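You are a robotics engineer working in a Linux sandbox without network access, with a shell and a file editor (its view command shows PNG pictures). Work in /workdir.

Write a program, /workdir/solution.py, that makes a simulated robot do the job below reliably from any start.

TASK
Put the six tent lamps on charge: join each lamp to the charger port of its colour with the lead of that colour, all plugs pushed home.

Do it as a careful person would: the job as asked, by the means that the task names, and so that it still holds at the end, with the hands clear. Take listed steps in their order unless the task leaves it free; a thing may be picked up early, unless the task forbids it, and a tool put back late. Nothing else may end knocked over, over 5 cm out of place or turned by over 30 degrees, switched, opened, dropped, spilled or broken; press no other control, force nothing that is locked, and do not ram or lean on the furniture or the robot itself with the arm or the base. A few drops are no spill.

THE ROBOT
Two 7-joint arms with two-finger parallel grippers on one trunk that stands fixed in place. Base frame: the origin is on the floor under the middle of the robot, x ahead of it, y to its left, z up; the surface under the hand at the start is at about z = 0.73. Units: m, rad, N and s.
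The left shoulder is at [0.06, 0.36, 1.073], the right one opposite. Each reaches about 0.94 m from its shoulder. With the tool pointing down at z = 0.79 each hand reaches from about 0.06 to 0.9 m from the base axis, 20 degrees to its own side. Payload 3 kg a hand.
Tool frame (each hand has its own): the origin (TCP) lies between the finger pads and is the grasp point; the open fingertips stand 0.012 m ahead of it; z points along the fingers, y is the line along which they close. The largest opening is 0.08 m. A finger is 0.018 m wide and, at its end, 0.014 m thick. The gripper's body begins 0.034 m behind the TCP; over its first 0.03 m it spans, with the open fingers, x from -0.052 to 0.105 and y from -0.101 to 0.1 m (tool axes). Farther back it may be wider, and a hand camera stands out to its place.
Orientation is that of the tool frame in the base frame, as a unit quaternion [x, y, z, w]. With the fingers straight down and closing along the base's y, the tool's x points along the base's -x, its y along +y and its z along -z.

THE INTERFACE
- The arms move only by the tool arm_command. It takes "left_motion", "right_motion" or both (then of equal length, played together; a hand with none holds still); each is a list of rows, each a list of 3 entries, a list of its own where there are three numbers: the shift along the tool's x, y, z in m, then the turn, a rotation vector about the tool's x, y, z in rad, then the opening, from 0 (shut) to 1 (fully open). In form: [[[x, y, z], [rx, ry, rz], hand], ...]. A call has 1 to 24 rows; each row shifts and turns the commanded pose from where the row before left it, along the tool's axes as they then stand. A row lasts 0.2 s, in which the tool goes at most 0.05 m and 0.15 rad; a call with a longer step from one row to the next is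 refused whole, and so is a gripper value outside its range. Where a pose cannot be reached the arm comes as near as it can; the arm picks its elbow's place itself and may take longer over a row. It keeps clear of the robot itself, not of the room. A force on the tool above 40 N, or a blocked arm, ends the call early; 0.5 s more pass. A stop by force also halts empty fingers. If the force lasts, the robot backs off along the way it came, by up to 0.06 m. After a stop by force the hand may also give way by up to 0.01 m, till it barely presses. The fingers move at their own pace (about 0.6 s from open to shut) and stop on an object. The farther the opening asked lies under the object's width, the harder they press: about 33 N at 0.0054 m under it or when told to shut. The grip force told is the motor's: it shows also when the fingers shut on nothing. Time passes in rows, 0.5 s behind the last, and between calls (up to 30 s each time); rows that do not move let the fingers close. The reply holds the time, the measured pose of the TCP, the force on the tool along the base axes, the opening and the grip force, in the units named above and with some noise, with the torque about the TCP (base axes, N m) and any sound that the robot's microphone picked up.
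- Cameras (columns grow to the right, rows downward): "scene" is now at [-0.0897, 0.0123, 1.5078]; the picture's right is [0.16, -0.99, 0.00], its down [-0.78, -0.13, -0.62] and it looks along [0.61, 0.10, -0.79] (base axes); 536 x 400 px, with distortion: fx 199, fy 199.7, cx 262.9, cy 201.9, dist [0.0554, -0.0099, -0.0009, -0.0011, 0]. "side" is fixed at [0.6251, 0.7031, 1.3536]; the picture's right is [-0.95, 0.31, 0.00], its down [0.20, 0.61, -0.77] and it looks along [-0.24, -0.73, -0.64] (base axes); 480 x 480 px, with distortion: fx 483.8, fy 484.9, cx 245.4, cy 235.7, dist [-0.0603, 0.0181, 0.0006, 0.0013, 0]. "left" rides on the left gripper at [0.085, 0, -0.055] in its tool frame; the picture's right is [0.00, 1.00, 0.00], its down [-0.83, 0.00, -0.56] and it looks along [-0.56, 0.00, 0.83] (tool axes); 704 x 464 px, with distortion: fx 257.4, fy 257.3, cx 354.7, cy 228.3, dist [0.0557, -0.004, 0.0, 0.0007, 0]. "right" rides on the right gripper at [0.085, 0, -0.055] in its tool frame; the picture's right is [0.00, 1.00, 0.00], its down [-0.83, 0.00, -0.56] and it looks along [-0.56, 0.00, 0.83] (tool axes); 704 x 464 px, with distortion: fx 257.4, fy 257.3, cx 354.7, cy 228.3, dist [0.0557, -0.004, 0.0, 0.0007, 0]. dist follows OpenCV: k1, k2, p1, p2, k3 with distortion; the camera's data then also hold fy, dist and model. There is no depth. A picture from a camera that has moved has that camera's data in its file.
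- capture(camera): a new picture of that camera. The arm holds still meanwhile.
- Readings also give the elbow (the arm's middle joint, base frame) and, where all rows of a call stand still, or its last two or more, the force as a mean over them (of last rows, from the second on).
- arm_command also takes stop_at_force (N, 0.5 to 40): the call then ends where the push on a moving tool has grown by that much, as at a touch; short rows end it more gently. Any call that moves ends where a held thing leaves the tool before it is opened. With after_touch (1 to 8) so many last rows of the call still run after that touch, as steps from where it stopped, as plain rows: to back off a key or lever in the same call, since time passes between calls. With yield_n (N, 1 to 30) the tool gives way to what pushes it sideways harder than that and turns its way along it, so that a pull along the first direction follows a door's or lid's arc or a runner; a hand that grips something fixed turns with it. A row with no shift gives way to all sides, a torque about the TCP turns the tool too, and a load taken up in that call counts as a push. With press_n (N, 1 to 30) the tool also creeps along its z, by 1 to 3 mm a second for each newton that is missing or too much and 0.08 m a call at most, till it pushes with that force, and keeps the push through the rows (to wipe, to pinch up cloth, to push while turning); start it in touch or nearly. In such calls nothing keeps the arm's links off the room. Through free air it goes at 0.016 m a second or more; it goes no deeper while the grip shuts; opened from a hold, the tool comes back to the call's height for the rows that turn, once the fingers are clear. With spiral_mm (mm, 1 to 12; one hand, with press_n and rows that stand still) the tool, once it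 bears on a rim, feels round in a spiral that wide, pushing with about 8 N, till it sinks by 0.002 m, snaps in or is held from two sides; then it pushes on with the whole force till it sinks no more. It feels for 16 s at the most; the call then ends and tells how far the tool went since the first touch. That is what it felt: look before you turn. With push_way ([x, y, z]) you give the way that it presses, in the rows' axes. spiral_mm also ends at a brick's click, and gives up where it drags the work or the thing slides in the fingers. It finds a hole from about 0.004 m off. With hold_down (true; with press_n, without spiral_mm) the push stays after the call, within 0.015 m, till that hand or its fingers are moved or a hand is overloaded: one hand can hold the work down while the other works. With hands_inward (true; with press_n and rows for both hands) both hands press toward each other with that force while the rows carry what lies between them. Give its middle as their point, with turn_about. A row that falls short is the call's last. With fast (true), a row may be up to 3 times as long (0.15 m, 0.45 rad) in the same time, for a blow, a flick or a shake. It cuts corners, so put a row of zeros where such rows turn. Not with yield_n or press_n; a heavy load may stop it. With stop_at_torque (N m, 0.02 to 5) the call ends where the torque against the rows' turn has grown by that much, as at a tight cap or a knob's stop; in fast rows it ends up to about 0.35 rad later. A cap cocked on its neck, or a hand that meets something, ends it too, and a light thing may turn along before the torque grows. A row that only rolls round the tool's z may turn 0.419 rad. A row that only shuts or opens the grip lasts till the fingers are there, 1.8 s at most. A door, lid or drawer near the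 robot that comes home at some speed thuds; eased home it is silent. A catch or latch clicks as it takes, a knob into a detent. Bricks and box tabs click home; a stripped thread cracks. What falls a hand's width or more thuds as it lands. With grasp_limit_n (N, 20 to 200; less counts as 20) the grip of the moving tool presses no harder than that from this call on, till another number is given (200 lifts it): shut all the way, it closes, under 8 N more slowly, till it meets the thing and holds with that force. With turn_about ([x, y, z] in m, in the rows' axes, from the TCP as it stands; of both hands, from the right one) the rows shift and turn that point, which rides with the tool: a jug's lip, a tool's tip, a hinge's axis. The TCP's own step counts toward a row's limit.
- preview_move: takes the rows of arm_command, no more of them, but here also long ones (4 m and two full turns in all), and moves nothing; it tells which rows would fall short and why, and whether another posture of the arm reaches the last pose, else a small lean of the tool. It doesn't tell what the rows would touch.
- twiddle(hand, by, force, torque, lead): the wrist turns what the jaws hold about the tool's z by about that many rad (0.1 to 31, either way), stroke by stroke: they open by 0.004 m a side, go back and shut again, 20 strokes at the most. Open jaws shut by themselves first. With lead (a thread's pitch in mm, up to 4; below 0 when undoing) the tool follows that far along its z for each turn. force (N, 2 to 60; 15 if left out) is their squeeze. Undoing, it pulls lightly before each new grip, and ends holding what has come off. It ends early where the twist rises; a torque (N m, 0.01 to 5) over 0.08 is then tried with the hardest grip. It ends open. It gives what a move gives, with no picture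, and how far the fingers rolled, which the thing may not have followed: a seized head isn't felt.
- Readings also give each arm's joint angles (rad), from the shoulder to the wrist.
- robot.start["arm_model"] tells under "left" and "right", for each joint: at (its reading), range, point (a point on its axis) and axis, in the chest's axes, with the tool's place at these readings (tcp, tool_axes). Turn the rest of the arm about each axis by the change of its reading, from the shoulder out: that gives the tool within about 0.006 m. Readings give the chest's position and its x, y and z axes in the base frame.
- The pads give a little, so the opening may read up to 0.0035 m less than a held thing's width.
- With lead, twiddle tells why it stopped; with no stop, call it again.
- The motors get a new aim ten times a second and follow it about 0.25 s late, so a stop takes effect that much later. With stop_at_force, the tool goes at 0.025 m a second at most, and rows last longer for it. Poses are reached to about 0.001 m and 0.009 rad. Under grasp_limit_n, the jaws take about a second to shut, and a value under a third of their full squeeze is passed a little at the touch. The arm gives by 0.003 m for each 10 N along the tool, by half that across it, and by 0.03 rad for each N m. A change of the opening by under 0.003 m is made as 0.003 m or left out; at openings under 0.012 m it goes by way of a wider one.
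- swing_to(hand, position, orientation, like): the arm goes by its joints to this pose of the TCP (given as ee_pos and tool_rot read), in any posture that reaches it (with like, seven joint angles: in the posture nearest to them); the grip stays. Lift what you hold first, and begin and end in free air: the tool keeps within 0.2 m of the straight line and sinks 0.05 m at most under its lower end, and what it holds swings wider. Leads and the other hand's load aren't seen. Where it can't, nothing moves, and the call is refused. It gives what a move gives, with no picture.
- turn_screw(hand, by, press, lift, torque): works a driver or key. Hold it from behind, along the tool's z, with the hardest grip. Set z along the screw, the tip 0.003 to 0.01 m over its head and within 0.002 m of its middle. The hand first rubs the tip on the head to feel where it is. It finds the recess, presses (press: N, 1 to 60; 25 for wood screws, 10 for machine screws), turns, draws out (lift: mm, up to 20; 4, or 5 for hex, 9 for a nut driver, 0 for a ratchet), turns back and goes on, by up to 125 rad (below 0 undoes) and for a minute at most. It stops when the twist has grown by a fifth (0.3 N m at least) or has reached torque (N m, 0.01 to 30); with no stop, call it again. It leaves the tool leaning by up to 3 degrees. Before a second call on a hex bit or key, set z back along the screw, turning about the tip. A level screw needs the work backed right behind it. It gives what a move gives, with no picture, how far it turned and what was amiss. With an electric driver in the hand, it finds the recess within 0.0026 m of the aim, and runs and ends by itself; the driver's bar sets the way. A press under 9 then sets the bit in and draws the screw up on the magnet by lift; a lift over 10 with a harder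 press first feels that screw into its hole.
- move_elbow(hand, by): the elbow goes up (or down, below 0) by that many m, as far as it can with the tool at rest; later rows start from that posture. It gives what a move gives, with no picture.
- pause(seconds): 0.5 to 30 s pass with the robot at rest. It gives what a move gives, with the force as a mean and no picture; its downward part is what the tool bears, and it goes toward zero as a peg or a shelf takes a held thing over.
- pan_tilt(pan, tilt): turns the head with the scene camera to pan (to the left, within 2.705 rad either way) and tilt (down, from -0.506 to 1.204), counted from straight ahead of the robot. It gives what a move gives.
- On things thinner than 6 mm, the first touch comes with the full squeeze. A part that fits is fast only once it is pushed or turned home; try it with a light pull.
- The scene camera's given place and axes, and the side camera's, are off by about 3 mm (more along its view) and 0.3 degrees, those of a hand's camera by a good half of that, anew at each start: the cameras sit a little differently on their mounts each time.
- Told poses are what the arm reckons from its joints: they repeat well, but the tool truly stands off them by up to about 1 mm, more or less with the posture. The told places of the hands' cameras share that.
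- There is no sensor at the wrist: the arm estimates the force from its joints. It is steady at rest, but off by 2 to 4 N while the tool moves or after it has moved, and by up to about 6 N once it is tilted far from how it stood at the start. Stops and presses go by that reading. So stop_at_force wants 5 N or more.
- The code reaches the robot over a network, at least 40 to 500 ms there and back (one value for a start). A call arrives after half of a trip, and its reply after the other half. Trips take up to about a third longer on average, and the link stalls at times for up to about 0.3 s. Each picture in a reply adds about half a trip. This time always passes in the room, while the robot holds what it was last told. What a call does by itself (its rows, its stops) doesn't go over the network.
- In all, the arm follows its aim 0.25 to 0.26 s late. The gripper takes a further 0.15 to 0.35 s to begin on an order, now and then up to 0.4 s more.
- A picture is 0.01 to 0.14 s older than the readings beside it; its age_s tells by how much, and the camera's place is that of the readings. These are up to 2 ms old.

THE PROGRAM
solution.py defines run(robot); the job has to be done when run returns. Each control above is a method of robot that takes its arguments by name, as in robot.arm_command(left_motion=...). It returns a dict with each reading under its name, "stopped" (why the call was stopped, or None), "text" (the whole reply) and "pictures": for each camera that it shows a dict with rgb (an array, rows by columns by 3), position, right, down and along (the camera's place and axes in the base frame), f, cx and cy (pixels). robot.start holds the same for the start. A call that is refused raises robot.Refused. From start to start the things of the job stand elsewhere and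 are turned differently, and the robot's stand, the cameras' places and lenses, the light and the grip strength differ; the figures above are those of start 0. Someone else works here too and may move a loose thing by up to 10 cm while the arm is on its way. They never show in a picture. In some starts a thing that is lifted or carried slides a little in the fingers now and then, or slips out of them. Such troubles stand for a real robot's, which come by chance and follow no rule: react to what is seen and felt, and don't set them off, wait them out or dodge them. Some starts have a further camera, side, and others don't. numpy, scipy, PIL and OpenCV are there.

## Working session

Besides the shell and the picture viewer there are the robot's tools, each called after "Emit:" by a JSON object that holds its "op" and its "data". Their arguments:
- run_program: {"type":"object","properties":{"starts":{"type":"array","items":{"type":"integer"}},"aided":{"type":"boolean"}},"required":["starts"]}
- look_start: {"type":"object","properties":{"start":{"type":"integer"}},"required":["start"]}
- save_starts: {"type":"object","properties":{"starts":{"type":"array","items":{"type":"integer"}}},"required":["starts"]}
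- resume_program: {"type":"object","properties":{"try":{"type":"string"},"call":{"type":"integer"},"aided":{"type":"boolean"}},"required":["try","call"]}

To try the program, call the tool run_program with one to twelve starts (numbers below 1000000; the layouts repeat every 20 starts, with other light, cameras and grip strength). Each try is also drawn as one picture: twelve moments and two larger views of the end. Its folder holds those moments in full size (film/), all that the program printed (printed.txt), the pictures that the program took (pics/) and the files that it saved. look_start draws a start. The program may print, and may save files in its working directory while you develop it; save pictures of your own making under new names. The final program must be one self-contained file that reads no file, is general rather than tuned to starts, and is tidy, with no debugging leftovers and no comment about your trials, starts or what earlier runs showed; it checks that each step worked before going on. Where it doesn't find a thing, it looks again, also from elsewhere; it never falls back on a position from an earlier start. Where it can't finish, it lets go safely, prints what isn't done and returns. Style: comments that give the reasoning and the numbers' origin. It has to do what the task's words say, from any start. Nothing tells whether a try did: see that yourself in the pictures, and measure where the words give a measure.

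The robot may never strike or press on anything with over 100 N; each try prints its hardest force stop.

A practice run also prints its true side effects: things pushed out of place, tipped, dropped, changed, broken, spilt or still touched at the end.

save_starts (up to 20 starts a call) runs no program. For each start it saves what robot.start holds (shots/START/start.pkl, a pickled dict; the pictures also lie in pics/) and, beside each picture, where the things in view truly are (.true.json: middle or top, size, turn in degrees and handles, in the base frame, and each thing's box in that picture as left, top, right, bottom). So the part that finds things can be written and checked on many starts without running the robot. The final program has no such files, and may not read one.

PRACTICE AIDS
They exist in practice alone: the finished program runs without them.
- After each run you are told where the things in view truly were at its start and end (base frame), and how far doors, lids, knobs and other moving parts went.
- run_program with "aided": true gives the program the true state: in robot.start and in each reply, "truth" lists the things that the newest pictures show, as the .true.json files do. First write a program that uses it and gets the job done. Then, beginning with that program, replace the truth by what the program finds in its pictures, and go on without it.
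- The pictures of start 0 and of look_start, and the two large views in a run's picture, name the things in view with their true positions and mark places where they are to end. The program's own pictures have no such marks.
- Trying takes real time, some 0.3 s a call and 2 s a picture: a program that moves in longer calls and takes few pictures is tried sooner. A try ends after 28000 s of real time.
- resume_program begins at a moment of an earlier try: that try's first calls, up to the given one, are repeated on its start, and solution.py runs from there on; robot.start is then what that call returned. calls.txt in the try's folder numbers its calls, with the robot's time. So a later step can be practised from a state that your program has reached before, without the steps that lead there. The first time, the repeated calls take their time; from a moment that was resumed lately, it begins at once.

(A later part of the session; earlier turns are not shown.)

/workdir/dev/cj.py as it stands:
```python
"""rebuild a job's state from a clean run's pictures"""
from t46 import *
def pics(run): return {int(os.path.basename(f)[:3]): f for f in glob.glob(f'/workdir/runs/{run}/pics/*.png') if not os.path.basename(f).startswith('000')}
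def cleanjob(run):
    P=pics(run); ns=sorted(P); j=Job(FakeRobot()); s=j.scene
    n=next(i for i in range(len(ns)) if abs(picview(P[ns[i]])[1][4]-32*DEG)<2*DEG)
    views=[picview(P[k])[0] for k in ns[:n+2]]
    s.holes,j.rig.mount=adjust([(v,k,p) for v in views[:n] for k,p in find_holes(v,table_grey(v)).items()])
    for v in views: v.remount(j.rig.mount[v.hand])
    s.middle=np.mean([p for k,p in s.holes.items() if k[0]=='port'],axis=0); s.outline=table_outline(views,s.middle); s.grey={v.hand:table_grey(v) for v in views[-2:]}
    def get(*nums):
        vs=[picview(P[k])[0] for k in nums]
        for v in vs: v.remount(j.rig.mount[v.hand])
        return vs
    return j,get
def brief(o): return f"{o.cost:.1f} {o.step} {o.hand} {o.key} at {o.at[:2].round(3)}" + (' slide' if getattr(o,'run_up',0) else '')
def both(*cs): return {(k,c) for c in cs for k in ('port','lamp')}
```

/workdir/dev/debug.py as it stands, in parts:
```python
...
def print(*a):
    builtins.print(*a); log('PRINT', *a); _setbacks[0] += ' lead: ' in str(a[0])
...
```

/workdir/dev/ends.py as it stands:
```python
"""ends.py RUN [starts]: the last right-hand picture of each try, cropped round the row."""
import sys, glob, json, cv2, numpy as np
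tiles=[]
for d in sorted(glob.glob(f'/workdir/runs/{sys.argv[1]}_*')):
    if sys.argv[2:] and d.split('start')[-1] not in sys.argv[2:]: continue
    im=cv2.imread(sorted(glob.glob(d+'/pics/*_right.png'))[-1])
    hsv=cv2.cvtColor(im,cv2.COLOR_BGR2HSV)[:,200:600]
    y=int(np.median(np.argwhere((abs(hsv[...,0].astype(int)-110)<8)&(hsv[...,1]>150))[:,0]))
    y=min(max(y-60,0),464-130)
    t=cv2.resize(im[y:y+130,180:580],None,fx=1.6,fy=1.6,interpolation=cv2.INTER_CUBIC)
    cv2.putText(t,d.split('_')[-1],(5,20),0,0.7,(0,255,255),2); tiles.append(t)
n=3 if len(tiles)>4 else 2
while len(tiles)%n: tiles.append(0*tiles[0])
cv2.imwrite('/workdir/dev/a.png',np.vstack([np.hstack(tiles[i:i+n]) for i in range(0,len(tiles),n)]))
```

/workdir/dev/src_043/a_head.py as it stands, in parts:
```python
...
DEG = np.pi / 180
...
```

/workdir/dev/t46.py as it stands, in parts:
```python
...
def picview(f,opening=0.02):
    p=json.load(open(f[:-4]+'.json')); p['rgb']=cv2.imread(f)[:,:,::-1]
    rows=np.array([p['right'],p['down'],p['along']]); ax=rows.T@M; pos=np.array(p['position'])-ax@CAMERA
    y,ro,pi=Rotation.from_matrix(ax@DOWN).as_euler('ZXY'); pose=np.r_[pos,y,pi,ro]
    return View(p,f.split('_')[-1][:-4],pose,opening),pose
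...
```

```bash
cd /workdir/dev; python3 ends.py 052; python3 - <<'EOF'
import cv2
a=cv2.imread('/workdir/dev/a.png'); cv2.imwrite('/workdir/dev/b.png',cv2.resize(a,None,fx=0.7,fy=0.7,interpolation=cv2.INTER_AREA))
EOF
cat > t58.py <<'EOF'
from cj import *
for run in sys.argv[1:]:
    P=pics(run); print(run); s=''
    for n in sorted(P):
        v,p=picview(P[n]); h=P[n].split('_')[-1][0]
        if abs(p[4]-32*DEG)<0.03 and p[2]>0.95:
            if h=='l': s+=f'\n{n}:'
        elif p[2]<0.93: s+=f" {n}{h}({p[0]:.2f} {p[1]:.2f} {p[2]:.3f} {p[3]/DEG:.0f} {p[4]/DEG:.0f})"
    print(s)
EOF
python3 t58.py 052_start512 | cut -c1-200
```

```text
052_start512

13: 17l(0.41 -0.09 0.808 -107 35) 21l(0.42 -0.06 0.747 -106 35) 36l(0.57 -0.09 0.881 0 -55)
54: 58r(0.36 0.10 0.810 74 35) 65r(0.36 0.07 0.748 75 35)
76: 80l(0.37 0.12 0.802 69 45)
94: 98l(0.38 0.13 0.802 61 45)
112: 115l(0.39 0.15 0.802 61 45) 120l(0.37 0.12 0.747 62 45)
129: 133l(0.40 0.19 0.802 58 45) 137l(0.39 0.15 0.748 63 45)
146: 164l(0.57 -0.09 0.883 -0 -45)
180: 183r(0.41 0.10 0.803 -31 45) 188r(0.37 0.12 0.748 -31 45) 190r(0.39 0.11 0.749 -30 45) 198r(0.57 -0.24 0.910 0 -45)
212: 216r(0.41 -0.10 0.803 35 45)
226: 230r(0.40 -0.12 0.803 56 45) 235r(0.38 -0.15 0.747 43 45) 237r(0.39 -0.14 0.748 46 45) 245r(0.57 -0.24 0.908 -0 -45)
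261: 264r(0.42 -0.09 0.803 48 45) 269r(0.40 -0.11 0.750 46 45) 275r(0.57 -0.24 0.908 -0 -45)
300: 304l(0.40 0.21 0.803 100 45) 307l(0.41 0.17 0.748 103 45) 319l(0.57 -0.02 0.883 -0 -45) 327l(0.57 -0.02 0.883 0 -45)
343: 346l(0.41 -0.17 0.807 21 35) 349l(0.39 -0.18 0.748 27 35) 356l(0.57 0.24 0.910 0 -55)
372: 375l(0.42 0.08 0.802 79 45)
385: 389l(0.42 0.08 0.803 79 45) 393l(0.42 0.04 0.748 81 45) 404l(0.57 -0.05 0.885 -0 -45)
419: 422r(0.43 0.08 0.804 -15 45) 425r(0.39 0.09 0.748 -17 45) 432r(0.57 -0.31 0.910 0 -45) 435r(0.57 -0.31 0.910 0 -45)
453: 456l(0.41 -0.12 0.803 -120 45) 460l(0.43 -0.09 0.749 -120 45) 472l(0.57 0.09 0.885 0 -45)
487: 490r(0.42 -0.09 0.809 -15 35) 494r(0.39 -0.08 0.747 -14 35) 500r(0.57 0.17 0.908 -0 -55)
516: 520r(0.50 0.11 0.816 -2 -21)
532: 535l(0.39 0.11 0.803 83 45) 538l(0.39 0.07 0.746 84 45) 549l(0.57 0.02 0.884 -0 -45)
564: 567l(0.43 0.15 0.808 -10 35) 570l(0.40 0.16 0.746 -11 35) 577l(0.57 -0.17 0.908 0 -55) 580l(0.57 -0.17 0.908 0 -55)
596:
599:
602: 605r(0.49 -0.19 0.815 3 -21)
618: 621r(0.40 -0.18 0.803 -88 45) 624r(0.40 -0.14 0.747 -88 45) 636r(0.57 0.05 0.884 0 -45)
651: 654l(0.44 -0.05 0.809 1 35) 657l(0.41 -0.05 0.746 2 35) 663l(0.57 0.31 0.908 0 -55)
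682:
```

View /workdir/dev/b.png

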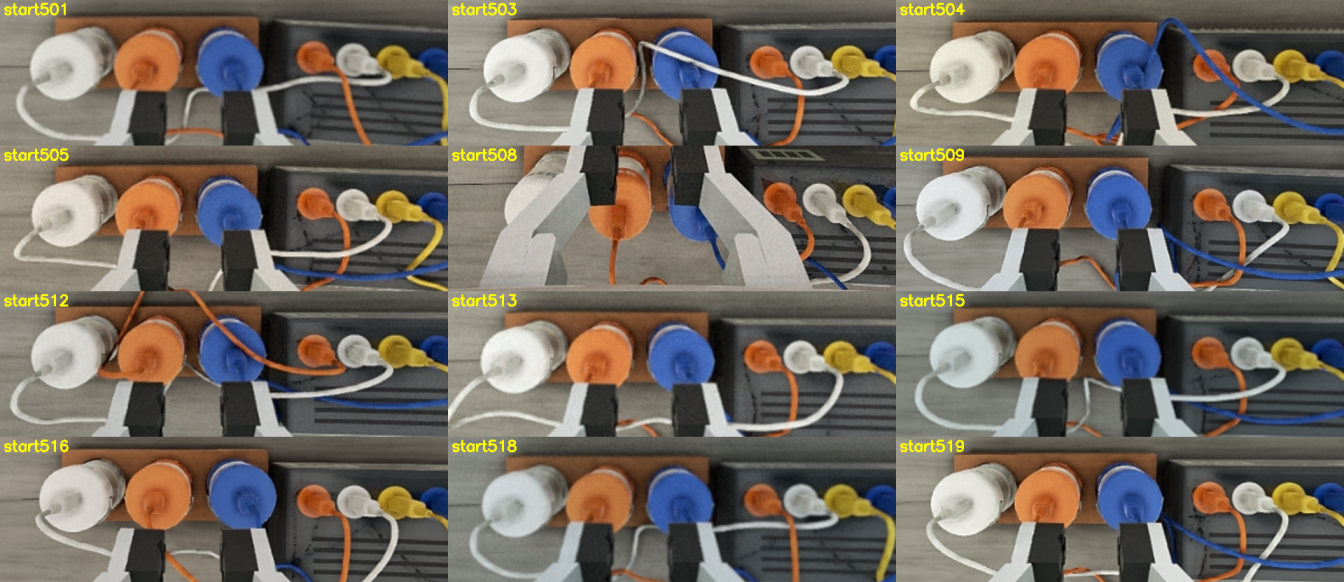

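```bash
cd /workdir && cmp solution.py dev/solution_052.py && echo same && wc -l solution.py && ls runs | tail -15 && ls runs/052_start508/film && grep -n -i -E "open\(|imwrite|truth|start [0-9]|trial|debug" solution.py | head
```

```text
same
1581 solution.py
049_start418
050_start418
051_start418
052_start501
052_start503
052_start504
052_start505
052_start508
052_start509
052_start512
052_start513
052_start515
052_start516
052_start518
052_start519
00_0s.png
01_48s.png
02_84s.png
03_121s.png
04_180s.png
05_256s.png
06_406s.png
07_561s.png
08_739s.png
09_869s.png
10_1016s.png
11_1183s.png
```

```bash
cd /workdir && for s in 513 505 512 515; do echo == $s; cat runs/052_start$s/printed.txt | cut -c1-200; done; grep -n -i "force" runs/052_start513/calls.txt | head -5; head -5 runs/052_start513/calls.txt
```

```text
== 513
green lead: something is under the fingers
white lead: the rake was held up
All six lamps are on charge.
== 505
white lead: something is under the fingers
white lead: something is under the fingers
All six lamps are on charge.
== 512
orange lead: something is under the fingers
orange lead: something is under the fingers
orange lead: something is under the fingers
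orange lead: the plug is not between the fingers
orange lead: the plug is not between the fingers
orange lead: the hand was held up
orange lead: something is under the fingers
orange lead: the lamp was not felt
white lead: something is under the fingers
All six lamps are on charge.
== 515
orange lead: something is under the fingers
orange lead: something is under the fingers
orange lead: something is under the fingers
All six lamps are on charge.
1 2.2 s arm_command
2 2.3 s capture
3 2.5 s capture
4 6.3 s arm_command
5 6.4 s capture
```

Emit:
{"op": "run_program", "data": {"starts": [600,602,606,607,610,611,614,617,618,616,612,605]}}

```text
start 600: the program ran to its end; ended at 833 s after 402 calls; force stops 0; side effects: none; picture: runs/053_start600/film.png
truly, at the start (base frame, m): red lead middle [0.539, -0.05, 0.733]; red plug middle [0.534, 0.084, 0.736], turned 53.0 degrees; red plug middle [0.568, 0.082, 0.736], turned 122.0 degrees; yellow lead middle [0.377, 0.317, 0.733]; yellow plug middle [0.39, 0.183, 0.736], turned 154.0 degrees; yellow plug middle [0.423, 0.191, 0.736], turned 155.0 degrees; green lead middle [0.388, -0.038, 0.733]; green plug middle [0.385, 0.096, 0.736], turned 76.0 degrees; green plug middle [0.418, 0.093, 0.736], turned 104.0 degrees; blue lead middle [0.56, 0.311, 0.733]; blue plug middle [0.544, 0.179, 0.736], turned 22.0 degrees; blue plug middle [0.572, 0.177, 0.736], turned 9.0 degrees; orange lead middle [0.501, -0.172, 0.733]; orange plug middle [0.474, -0.04, 0.736], turned 105.0 degrees; orange plug middle [0.508, -0.038, 0.737], turned -84.0 degrees; white lead middle [0.508, 0.312, 0.733]
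truly, at the end (base frame, m): red lead middle [0.672, 0.299, 0.846]; red plug middle [0.634, 0.148, 0.814], turned -1.0 degrees; red plug middle [0.63, 0.412, 0.838], turned 179.0 degrees; yellow lead middle [0.692, 0.202, 0.829]; yellow plug middle [0.631, 0.076, 0.814], turned 180.0 degrees; yellow plug middle [0.63, 0.34, 0.838], turned 1.0 degrees; green lead middle [0.692, 0.234, 0.815]; green plug middle [0.635, 0.184, 0.814], turned 1.0 degrees; green plug middle [0.63, 0.268, 0.838], turned 180.0 degrees; blue lead middle [0.684, 0.001, 0.849]; blue plug middle [0.633, 0.112, 0.814], turned 180.0 degrees; blue plug middle [0.629, -0.068, 0.838], turned -1.0 degrees; orange lead middle [0.71, -0.057, 0.838]; orange plug middle [0.629, 0.004, 0.814], turned 0.0 degrees; orange plug middle [0.629, -0.139, 0.838], turned 180.0 degrees; white lead middle [0.635, -0.125, 0.831]
All six lamps are on charge.

start 602: the program ran to its end; ended at 1003 s after 488 calls; force stops 0; side effects: none; picture: runs/053_start602/film.png
truly, at the start (base frame, m): red lead middle [0.708, -0.139, 0.733]; red plug middle [0.681, -0.008, 0.736], turned 123.0 degrees; red plug middle [0.715, -0.005, 0.736], turned 60.0 degrees; yellow lead middle [0.57, 0.23, 0.733]; yellow plug middle [0.55, 0.098, 0.736], turned -124.0 degrees; yellow plug middle [0.584, 0.097, 0.736], turned 91.0 degrees; green lead middle [0.578, -0.18, 0.734]; green plug middle [0.532, -0.053, 0.736], turned 101.0 degrees; green plug middle [0.564, -0.048, 0.736], turned 76.0 degrees; blue lead middle [0.696, 0.242, 0.733]; blue plug middle [0.679, 0.109, 0.736], turned -93.0 degrees; blue plug middle [0.713, 0.109, 0.736], turned -80.0 degrees; orange lead middle [0.558, -0.198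, 0.733]; orange plug middle [0.622, -0.081, 0.737], turned -119.0 degrees; orange plug middle [0.65, -0.1, 0.736], turned 27.0 degrees; white lead middle [0.586, 0.292, 0.734]
truly, at the end (base frame, m): red lead middle [0.761, 0.227, 0.83]; red plug middle [0.781, 0.361, 0.838], turned 180.0 degrees; red plug middle [0.775, 0.097, 0.814], turned 1.0 degrees; yellow lead middle [0.838, 0.15, 0.828]; yellow plug middle [0.777, 0.024, 0.814], turned -180.0 degrees; yellow plug middle [0.78, 0.289, 0.838], turned 1.0 degrees; green lead middle [0.849, 0.164, 0.823]; green plug middle [0.775, 0.132, 0.814], turned 0.0 degrees; green plug middle [0.78, 0.217, 0.838], turned -90.0 degrees; blue lead middle [0.833, -0.048, 0.852]; blue plug middle [0.776, 0.06, 0.814], turned 180.0 degrees; blue plug middle [0.78, -0.118, 0.838], turned 1.0 degrees; orange lead middle [0.859, -0.112, 0.84]; orange plug middle [0.777, -0.048, 0.814], turned -1.0 degrees; orange plug middle [0.779, -0.19, 0.838], turned -180.0 degrees; white lead middle [0.833, -0.129, 0.824]
All six lamps are on charge.

start 606: the program ran to its end; ended at 824 s after 438 calls; force stops 0; side effects: none; picture: runs/053_start606/film.png
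truly, at the start (base frame, m): red lead middle [0.641, -0.142, 0.733]; red plug middle [0.64, -0.009, 0.736], turned 115.0 degrees; red plug middle [0.672, -0.012, 0.736], turned 156.0 degrees; yellow lead middle [0.507, 0.137, 0.733]; yellow plug middle [0.486, 0.004, 0.736], turned 78.0 degrees; yellow plug middle [0.52, 0.003, 0.736], turned 119.0 degrees; green lead middle [0.566, -0.276, 0.733]; green plug middle [0.503, -0.154, 0.736], turned 111.0 degrees; green plug middle [0.536, -0.147, 0.736], turned -50.0 degrees; blue lead middle [0.62, 0.221, 0.733]; blue plug middle [0.636, 0.089, 0.736], turned -96.0 degrees; blue plug middle [0.669, 0.095, 0.736], turned 102.0 degrees; orange lead middle [0.598, -0.209, 0.734]; orange plug middle [0.565, -0.081, 0.736], turned -16.0 degrees; orange plug middle [0.598, -0.073, 0.736], turned -42.0 degrees; white lead middle [0.538, 0.145, 0.743]
truly, at the end (base frame, m): red lead middle [0.772, 0.194, 0.84]; red plug middle [0.729, 0.056, 0.815], turned -2.0 degrees; red plug middle [0.73, 0.312, 0.838], turned 180.0 degrees; yellow lead middle [0.781, 0.109, 0.823]; yellow plug middle [0.731, 0.24, 0.838], turned 0.0 degrees; yellow plug middle [0.73, -0.018, 0.814], turned -179.0 degrees; green lead middle [0.743, 0.1, 0.827]; green plug middle [0.731, 0.09, 0.814], turned 0.0 degrees; green plug middle [0.73, 0.168, 0.838], turned 180.0 degrees; blue lead middle [0.784, -0.088, 0.832]; blue plug middle [0.73, 0.018, 0.814], turned -179.0 degrees; blue plug middle [0.73, -0.167, 0.838], turned 2.0 degrees; orange lead middle [0.791, -0.149, 0.816]; orange plug middle [0.73, -0.09, 0.814], turned -1.0 degrees; orange plug middle [0.73, -0.239, 0.838], turned -90.0 degrees; white lead middle [0.783, -0.172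, 0.823]
All six lamps are on charge.

start 607: the program ran to its end; ended at 866 s after 427 calls; force stops 0; side effects: none; picture: runs/053_start607/film.png
truly, at the start (base frame, m): red lead middle [0.665, -0.146, 0.733]; red plug middle [0.636, -0.019, 0.736], turned 140.0 degrees; red plug middle [0.669, -0.01, 0.736], turned 82.0 degrees; yellow lead middle [0.501, 0.197, 0.733]; yellow plug middle [0.476, 0.065, 0.736], turned 87.0 degrees; yellow plug middle [0.51, 0.063, 0.736], turned 134.0 degrees; green lead middle [0.505, -0.215, 0.733]; green plug middle [0.483, -0.083, 0.736], turned 84.0 degrees; green plug middle [0.517, -0.082, 0.736], turned 111.0 degrees; blue lead middle [0.651, 0.262, 0.733]; blue plug middle [0.631, 0.134, 0.736], turned -92.0 degrees; blue plug middle [0.661, 0.126, 0.736], turned 77.0 degrees; orange lead middle [0.558, -0.141, 0.733]; orange plug middle [0.539, -0.006, 0.736], turned 101.0 degrees; orange plug middle [0.572, -0.012, 0.736], turned 83.0 degrees; white lead middle [0.578, 0.192, 0.733]
truly, at the end (base frame, m): red lead middle [0.699, 0.218, 0.831]; red plug middle [0.73, 0.054, 0.814], turned 0.0 degrees; red plug middle [0.73, 0.312, 0.838], turned -180.0 degrees; yellow lead middle [0.793, 0.104, 0.828]; yellow plug middle [0.73, -0.018, 0.814], turned -180.0 degrees; yellow plug middle [0.73, 0.24, 0.838], turned 0.0 degrees; green lead middle [0.796, 0.152, 0.823]; green plug middle [0.73, 0.09, 0.814], turned 0.0 degrees; green plug middle [0.73, 0.168, 0.838], turned 180.0 degrees; blue lead middle [0.767, -0.106, 0.828]; blue plug middle [0.73, 0.018, 0.814], turned 180.0 degrees; blue plug middle [0.73, -0.168, 0.838], turned 0.0 degrees; orange lead middle [0.769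, -0.183, 0.815]; orange plug middle [0.73, -0.24, 0.838], turned -179.0 degrees; orange plug middle [0.73, -0.09, 0.814], turned 0.0 degrees; white lead middle [0.777, -0.208, 0.83]
white lead: something is under the fingers
All six lamps are on charge.

start 610: the program ran to its end; ended at 770 s after 406 calls; force stops 0; side effects: none; picture: runs/053_start610/film.png
truly, at the start (base frame, m): red lead middle [0.496, -0.142, 0.733]; red plug middle [0.479, -0.009, 0.736], turned -111.0 degrees; red plug middle [0.513, -0.009, 0.736], turned -64.0 degrees; yellow lead middle [0.3, 0.304, 0.732]; yellow plug middle [0.336, 0.176, 0.736], turned 103.0 degrees; yellow plug middle [0.366, 0.187, 0.736], turned -76.0 degrees; green lead middle [0.354, -0.161, 0.733]; green plug middle [0.333, -0.028, 0.736], turned 83.0 degrees; green plug middle [0.367, -0.027, 0.736], turned 111.0 degrees; blue lead middle [0.496, 0.242, 0.733]; blue plug middle [0.479, 0.109, 0.736], turned -93.0 degrees; blue plug middle [0.513, 0.109, 0.736], turned -80.0 degrees; orange lead middle [0.435, -0.099, 0.733]; orange plug middle [0.414, 0.034, 0.736], turned 99.0 degrees; orange plug middle [0.448, 0.035, 0.736], turned 137.0 degrees; white lead middle [0.348, 0.226, 0.734]
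truly, at the end (base frame, m): red lead middle [0.621, 0.245, 0.84]; red plug middle [0.578, 0.112, 0.814], turned 1.0 degrees; red plug middle [0.58, 0.362, 0.838], turned -179.0 degrees; yellow lead middle [0.65, 0.157, 0.85]; yellow plug middle [0.574, 0.04, 0.814], turned -180.0 degrees; yellow plug middle [0.58, 0.29, 0.838], turned -1.0 degrees; green lead middle [0.629, 0.179, 0.812]; green plug middle [0.581, 0.148, 0.814], turned 1.0 degrees; green plug middle [0.58, 0.218, 0.838], turned 180.0 degrees; blue lead middle [0.634, -0.003, 0.826]; blue plug middle [0.576, 0.076, 0.814], turned -180.0 degrees; blue plug middle [0.58, -0.118, 0.838], turned 1.0 degrees; orange lead middle [0.64, -0.106, 0.81]; orange plug middle [0.569, -0.032, 0.814], turned 0.0 degrees; orange plug middle [0.58, -0.19, 0.838], turned -180.0 degrees; white lead middle [0.616, -0.138, 0.838]
All six lamps are on charge.

start 611: the program ran to its end; ended at 718 s after 403 calls; force stops 0; side effects: none; picture: runs/053_start611/film.png
truly, at the start (base frame, m): red lead middle [0.6, -0.286, 0.733]; red plug middle [0.58, -0.155, 0.736], turned 119.0 degrees; red plug middle [0.614, -0.151, 0.736], turned 77.0 degrees; yellow lead middle [0.508, 0.245, 0.733]; yellow plug middle [0.461, 0.119, 0.736], turned 78.0 degrees; yellow plug middle [0.494, 0.111, 0.736], turned 124.0 degrees; green lead middle [0.465, -0.305, 0.733]; green plug middle [0.447, -0.172, 0.736], turned 82.0 degrees; green plug middle [0.481, -0.172, 0.736], turned 14.0 degrees; blue lead middle [0.6, 0.108, 0.733]; blue plug middle [0.582, -0.025, 0.736], turned 104.0 degrees; blue plug middle [0.616, -0.026, 0.736], turned 70.0 degrees; orange lead middle [0.516, -0.223, 0.733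]; orange plug middle [0.509, -0.089, 0.736], turned 77.0 degrees; orange plug middle [0.543, -0.092, 0.736], turned 171.0 degrees; white lead middle [0.511, 0.118, 0.733]
truly, at the end (base frame, m): red lead middle [0.697, 0.17, 0.861]; red plug middle [0.68, 0.004, 0.814], turned -1.0 degrees; red plug middle [0.68, 0.262, 0.838], turned 180.0 degrees; yellow lead middle [0.739, 0.053, 0.833]; yellow plug middle [0.68, 0.19, 0.838], turned 0.0 degrees; yellow plug middle [0.68, -0.068, 0.814], turned -180.0 degrees; green lead middle [0.74, 0.092, 0.815]; green plug middle [0.68, 0.04, 0.814], turned 0.0 degrees; green plug middle [0.68, 0.118, 0.838], turned 179.0 degrees; blue lead middle [0.733, -0.145, 0.853]; blue plug middle [0.68, -0.032, 0.814], turned -180.0 degrees; blue plug middle [0.68, -0.218, 0.838], turned 0.0 degrees; orange lead middle [0.737, -0.231, 0.824]; orange plug middle [0.68, -0.29, 0.838], turned -179.0 degrees; orange plug middle [0.68, -0.14, 0.814], turned -1.0 degrees; white lead middle [0.713, -0.246, 0.821]
All six lamps are on charge.

start 614: the program ran to its end; ended at 852 s after 426 calls; force stops 0; side effects: none; picture: runs/053_start614/film.png
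truly, at the start (base frame, m): red lead middle [0.557, -0.07, 0.733]; red plug middle [0.531, 0.061, 0.736], turned 122.0 degrees; red plug middle [0.565, 0.063, 0.736], turned 60.0 degrees; yellow lead middle [0.37, 0.271, 0.732]; yellow plug middle [0.379, 0.137, 0.736], turned 145.0 degrees; yellow plug middle [0.412, 0.144, 0.736], turned 173.0 degrees; green lead middle [0.396, -0.072, 0.733]; green plug middle [0.378, 0.061, 0.736], turned 82.0 degrees; green plug middle [0.412, 0.061, 0.736], turned 110.0 degrees; blue lead middle [0.548, 0.357, 0.733]; blue plug middle [0.531, 0.223, 0.736], turned 106.0 degrees; blue plug middle [0.565, 0.223, 0.736], turned 71.0 degrees; orange lead middle [0.473, -0.075, 0.733]; orange plug middle [0.458, 0.059, 0.736], turned 96.0 degrees; orange plug middle [0.492, 0.058, 0.736], turned 134.0 degrees; white lead middle [0.507, 0.284, 0.733]
truly, at the end (base frame, m): red lead middle [0.674, 0.295, 0.842]; red plug middle [0.63, 0.154, 0.814], turned 1.0 degrees; red plug middle [0.629, 0.411, 0.838], turned -179.0 degrees; yellow lead middle [0.682, 0.219, 0.846]; yellow plug middle [0.63, 0.082, 0.814], turned -179.0 degrees; yellow plug middle [0.631, 0.34, 0.838], turned 0.0 degrees; green lead middle [0.698, 0.228, 0.81]; green plug middle [0.63, 0.19, 0.814], turned -1.0 degrees; green plug middle [0.63, 0.268, 0.838], turned -90.0 degrees; blue lead middle [0.703, 0.031, 0.826]; blue plug middle [0.63, -0.068, 0.838], turned -1.0 degrees; blue plug middle [0.63, 0.118, 0.814], turned -180.0 degrees; orange lead middle [0.7, -0.063, 0.816]; orange plug middle [0.63, 0.01, 0.814], turned 0.0 degrees; orange plug middle [0.63, -0.14, 0.838], turned -179.0 degrees; white lead middle [0.672, -0.1, 0.843]
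All six lamps are on charge.

start 617: the program ran to its end; ended at 715 s after 393 calls; force stops 0; side effects: none; picture: runs/053_start617/film.png
truly, at the start (base frame, m): red lead middle [0.527, -0.004, 0.734]; red plug middle [0.533, 0.132, 0.736], turned -101.0 degrees; red plug middle [0.564, 0.121, 0.736], turned -171.0 degrees; yellow lead middle [0.427, 0.364, 0.733]; yellow plug middle [0.396, 0.234, 0.736], turned -63.0 degrees; yellow plug middle [0.429, 0.229, 0.736], turned 88.0 degrees; green lead middle [0.437, -0.096, 0.733]; green plug middle [0.384, 0.027, 0.736], turned 98.0 degrees; green plug middle [0.416, 0.037, 0.736], turned 125.0 degrees; blue lead middle [0.567, 0.343, 0.733]; blue plug middle [0.536, 0.218, 0.736], turned 37.0 degrees; blue plug middle [0.568, 0.206, 0.736], turned 78.0 degrees; orange lead middle [0.504, -0.002, 0.733]; orange plug middle [0.445, 0.122, 0.736], turned 58.0 degrees; orange plug middle [0.474, 0.123, 0.736], turned 109.0 degrees; white lead middle [0.481, 0.342, 0.733]
truly, at the end (base frame, m): red lead middle [0.661, 0.36, 0.838]; red plug middle [0.63, 0.204, 0.814], turned 0.0 degrees; red plug middle [0.63, 0.462, 0.838], turned -180.0 degrees; yellow lead middle [0.688, 0.254, 0.823]; yellow plug middle [0.63, 0.132, 0.814], turned 180.0 degrees; yellow plug middle [0.63, 0.39, 0.838], turned 1.0 degrees; green lead middle [0.699, 0.271, 0.812]; green plug middle [0.63, 0.24, 0.814], turned 0.0 degrees; green plug middle [0.63, 0.318, 0.838], turned -91.0 degrees; blue lead middle [0.689, 0.067, 0.825]; blue plug middle [0.63, 0.168, 0.814], turned 180.0 degrees; blue plug middle [0.629, -0.018, 0.838], turned -89.0 degrees; orange lead middle [0.696, -0.012, 0.822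]; orange plug middle [0.63, 0.06, 0.814], turned 0.0 degrees; orange plug middle [0.629, -0.09, 0.838], turned -90.0 degrees; white lead middle [0.636, -0.073, 0.832]
All six lamps are on charge.

start 618: the program ran to its end; ended at 782 s after 391 calls; force stops 0; side effects: none; picture: runs/053_start618/film.png
truly, at the start (base frame, m): red lead middle [0.539, -0.136, 0.733]; red plug middle [0.534, 0.0, 0.736], turned 138.0 degrees; red plug middle [0.565, -0.008, 0.736], turned -160.0 degrees; yellow lead middle [0.39, 0.35, 0.733]; yellow plug middle [0.408, 0.217, 0.736], turned 106.0 degrees; yellow plug middle [0.44, 0.226, 0.736], turned 152.0 degrees; green lead middle [0.479, -0.151, 0.734]; green plug middle [0.402, -0.041, 0.737], turned -64.0 degrees; green plug middle [0.432, -0.025, 0.736], turned -45.0 degrees; blue lead middle [0.526, 0.277, 0.733]; blue plug middle [0.532, 0.142, 0.736], turned 114.0 degrees; blue plug middle [0.565, 0.148, 0.736], turned 80.0 degrees; orange lead middle [0.461, -0.052, 0.733]; orange plug middle [0.468, 0.082, 0.736], turned -18.0 degrees; orange plug middle [0.501, 0.076, 0.736], turned -5.0 degrees; white lead middle [0.471, 0.283, 0.733]
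truly, at the end (base frame, m): red lead middle [0.682, 0.294, 0.847]; red plug middle [0.629, 0.413, 0.838], turned -179.0 degrees; red plug middle [0.63, 0.154, 0.814], turned 0.0 degrees; yellow lead middle [0.688, 0.203, 0.823]; yellow plug middle [0.63, 0.082, 0.814], turned -180.0 degrees; yellow plug middle [0.63, 0.34, 0.838], turned 1.0 degrees; green lead middle [0.692, 0.248, 0.816]; green plug middle [0.63, 0.19, 0.814], turned 0.0 degrees; green plug middle [0.629, 0.268, 0.838], turned -179.0 degrees; blue lead middle [0.683, 0.005, 0.853]; blue plug middle [0.63, 0.118, 0.814], turned 179.0 degrees; blue plug middle [0.629, -0.068, 0.838], turned 0.0 degrees; orange lead middle [0.697, -0.057, 0.821]; orange plug middle [0.63, 0.01, 0.814], turned 180.0 degrees; orange plug middle [0.63, -0.14, 0.838], turned -91.0 degrees; white lead middle [0.666, -0.103, 0.817]
All six lamps are on charge.

start 616: the program ran to its end; ended at 790 s after 424 calls; force stops 0; side effects: none; picture: runs/053_start616/film.png
truly, at the start (base frame, m): red lead middle [0.605, -0.196, 0.733]; red plug middle [0.591, -0.065, 0.736], turned 119.0 degrees; red plug middle [0.625, -0.062, 0.736], turned 78.0 degrees; yellow lead middle [0.473, 0.09, 0.733]; yellow plug middle [0.429, -0.037, 0.736], turned 79.0 degrees; yellow plug middle [0.462, -0.044, 0.736], turned 126.0 degrees; green lead middle [0.485, -0.24, 0.733]; green plug middle [0.432, -0.116, 0.736], turned 96.0 degrees; green plug middle [0.465, -0.107, 0.736], turned 125.0 degrees; blue lead middle [0.592, 0.165, 0.733]; blue plug middle [0.586, 0.03, 0.736], turned 109.0 degrees; blue plug middle [0.62, 0.033, 0.736], turned 75.0 degrees; orange lead middle [0.539, -0.318,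 0.734]; orange plug middle [0.514, -0.205, 0.736], turned -61.0 degrees; orange plug middle [0.543, -0.188, 0.736], turned 65.0 degrees; white lead middle [0.538, 0.135, 0.733]
truly, at the end (base frame, m): red lead middle [0.699, 0.153, 0.855]; red plug middle [0.688, -0.005, 0.814], turned 0.0 degrees; red plug middle [0.679, 0.262, 0.838], turned 179.0 degrees; yellow lead middle [0.732, 0.051, 0.852]; yellow plug middle [0.68, 0.19, 0.838], turned 0.0 degrees; yellow plug middle [0.688, -0.077, 0.814], turned -179.0 degrees; green lead middle [0.742, 0.093, 0.815]; green plug middle [0.689, 0.031, 0.814], turned 0.0 degrees; green plug middle [0.68, 0.118, 0.838], turned 180.0 degrees; blue lead middle [0.737, -0.15, 0.851]; blue plug middle [0.688, -0.041, 0.814], turned -180.0 degrees; blue plug middle [0.68, -0.218, 0.838], turned -1.0 degrees; orange lead middle [0.765, -0.214, 0.842]; orange plug middle [0.687, -0.149, 0.814], turned 0.0 degrees; orange plug middle [0.681, -0.289, 0.838], turned -90.0 degrees; white lead middle [0.735, -0.228, 0.825]
All six lamps are on charge.

start 612: the program ran to its end; ended at 879 s after 479 calls; force stops 0; side effects: none; picture: runs/053_start612/film.png
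truly, at the start (base frame, m): red lead middle [0.497, -0.262, 0.733]; red plug middle [0.473, -0.13, 0.736], turned 122.0 degrees; red plug middle [0.507, -0.128, 0.736], turned 59.0 degrees; yellow lead middle [0.32, 0.203, 0.732]; yellow plug middle [0.341, 0.071, 0.736], turned 174.0 degrees; yellow plug middle [0.373, 0.08, 0.736], turned -176.0 degrees; green lead middle [0.353, -0.258, 0.733]; green plug middle [0.353, -0.123, 0.736], turned 74.0 degrees; green plug middle [0.387, -0.128, 0.736], turned 22.0 degrees; blue lead middle [0.509, 0.195, 0.733]; blue plug middle [0.487, 0.063, 0.736], turned 102.0 degrees; blue plug middle [0.521, 0.062, 0.736], turned 68.0 degrees; orange lead middle [0.416, -0.178, 0.733]; orange plug middle [0.384, -0.048, 0.736], turned -172.0 degrees; orange plug middle [0.417, -0.058, 0.736], turned -7.0 degrees; white lead middle [0.433, 0.17, 0.733]
truly, at the end (base frame, m): red lead middle [0.615, 0.212, 0.834]; red plug middle [0.58, 0.054, 0.814], turned 0.0 degrees; red plug middle [0.58, 0.312, 0.838], turned 179.0 degrees; yellow lead middle [0.626, 0.124, 0.84]; yellow plug middle [0.58, -0.018, 0.814], turned -179.0 degrees; yellow plug middle [0.58, 0.24, 0.838], turned 1.0 degrees; green lead middle [0.639, 0.148, 0.806]; green plug middle [0.58, 0.168, 0.838], turned -180.0 degrees; green plug middle [0.58, 0.09, 0.814], turned 0.0 degrees; blue lead middle [0.634, -0.092, 0.855]; blue plug middle [0.58, 0.018, 0.814], turned -180.0 degrees; blue plug middle [0.58, -0.168, 0.838], turned 0.0 degrees; orange lead middle [0.619, -0.175, 0.812]; orange plug middle [0.58, -0.09, 0.814], turned -1.0 degrees; orange plug middle [0.579, -0.239, 0.838], turned -179.0 degrees; white lead middle [0.63, -0.171, 0.831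]
orange lead: something is under the fingers
orange lead: something is under the fingers
All six lamps are on charge.

start 605: the program ran to its end; ended at 837 s after 415 calls; force stops 0; side effects: none; picture: runs/053_start605/film.png
truly, at the start (base frame, m): red lead middle [0.543, -0.24, 0.733]; red plug middle [0.528, -0.107, 0.736], turned 118.0 degrees; red plug middle [0.562, -0.108, 0.736], turned 55.0 degrees; yellow lead middle [0.45, 0.16, 0.735]; yellow plug middle [0.394, 0.066, 0.736], turned -167.0 degrees; yellow plug middle [0.415, 0.015, 0.736], turned -48.0 degrees; green lead middle [0.367, -0.269, 0.732]; green plug middle [0.38, -0.135, 0.736], turned 4.0 degrees; green plug middle [0.413, -0.143, 0.736], turned -13.0 degrees; blue lead middle [0.536, 0.147, 0.733]; blue plug middle [0.528, 0.013, 0.736], turned -69.0 degrees; blue plug middle [0.562, 0.014, 0.736], turned 92.0 degrees; orange lead middle [0.467, -0.204, 0.733]; orange plug middle [0.433, -0.074, 0.736], turned 104.0 degrees; orange plug middle [0.467, -0.07, 0.736], turned 142.0 degrees; white lead middle [0.474, 0.143, 0.734]
truly, at the end (base frame, m): red lead middle [0.676, 0.144, 0.84]; red plug middle [0.628, 0.008, 0.814], turned 0.0 degrees; red plug middle [0.629, 0.261, 0.838], turned 180.0 degrees; yellow lead middle [0.688, 0.05, 0.83]; yellow plug middle [0.626, -0.064, 0.814], turned -180.0 degrees; yellow plug middle [0.63, 0.189, 0.838], turned 1.0 degrees; green lead middle [0.689, 0.087, 0.81]; green plug middle [0.63, 0.118, 0.838], turned 180.0 degrees; green plug middle [0.629, 0.044, 0.814], turned 1.0 degrees; blue lead middle [0.672, -0.153, 0.838]; blue plug middle [0.627, -0.028, 0.814], turned -180.0 degrees; blue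 plug middle [0.63, -0.218, 0.838], turned 0.0 degrees; orange lead middle [0.693, -0.211, 0.812]; orange plug middle [0.624, -0.136, 0.814], turned 0.0 degrees; orange plug middle [0.63, -0.29, 0.838], turned -179.0 degrees; white lead middle [0.665, -0.245, 0.83]
All six lamps are on charge.
```

```bash
cd /workdir && cat dev/ends.py; cat dev/t58.py; ls runs/053_start606 runs/053_start606/pics | head -30; ls runs/053_start606/pics | tail -12
```

```text
"""ends.py RUN [starts]: the last right-hand picture of each try, cropped round the row."""
import sys, glob, json, cv2, numpy as np
tiles=[]
for d in sorted(glob.glob(f'/workdir/runs/{sys.argv[1]}_*')):
    if sys.argv[2:] and d.split('start')[-1] not in sys.argv[2:]: continue
    im=cv2.imread(sorted(glob.glob(d+'/pics/*_right.png'))[-1])
    hsv=cv2.cvtColor(im,cv2.COLOR_BGR2HSV)[:,200:600]
    y=int(np.median(np.argwhere((abs(hsv[...,0].astype(int)-110)<8)&(hsv[...,1]>150))[:,0]))
    y=min(max(y-60,0),464-130)
    t=cv2.resize(im[y:y+130,180:580],None,fx=1.6,fy=1.6,interpolation=cv2.INTER_CUBIC)
    cv2.putText(t,d.split('_')[-1],(5,20),0,0.7,(0,255,255),2); tiles.append(t)
n=3 if len(tiles)>4 else 2
while len(tiles)%n: tiles.append(0*tiles[0])
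cv2.imwrite('/workdir/dev/a.png',np.vstack([np.hstack(tiles[i:i+n]) for i in range(0,len(tiles),n)]))
from cj import *
for run in sys.argv[1:]:
    P=pics(run); print(run); s=''
    for n in sorted(P):
        v,p=picview(P[n]); h=P[n].split('_')[-1][0]
        if abs(p[4]-32*DEG)<0.03 and p[2]>0.95:
            if h=='l': s+=f'\n{n}:'
        elif p[2]<0.93: s+=f" {n}{h}({p[0]:.2f} {p[1]:.2f} {p[2]:.3f} {p[3]/DEG:.0f} {p[4]/DEG:.0f})"
    print(s)
runs/053_start606:
calls.txt
film
film.png
pics
printed.txt
solution.py

runs/053_start606/pics:
000_left.json
000_left.png
000_right.json
000_right.png
000_scene.json
000_scene.png
000_side.json
000_side.png
002_left.json
002_left.png
003_right.json
003_right.png
006_left.json
006_left.png
007_right.json
007_right.png
009_left.json
009_left.png
010_right.json
010_right.png
013_left.json
459_left.json
459_left.png
466_left.json
466_left.png
482_left.json
482_left.png
483_right.json
483_right.png
485_left.json
485_left.png
486_right.json
486_right.png
```

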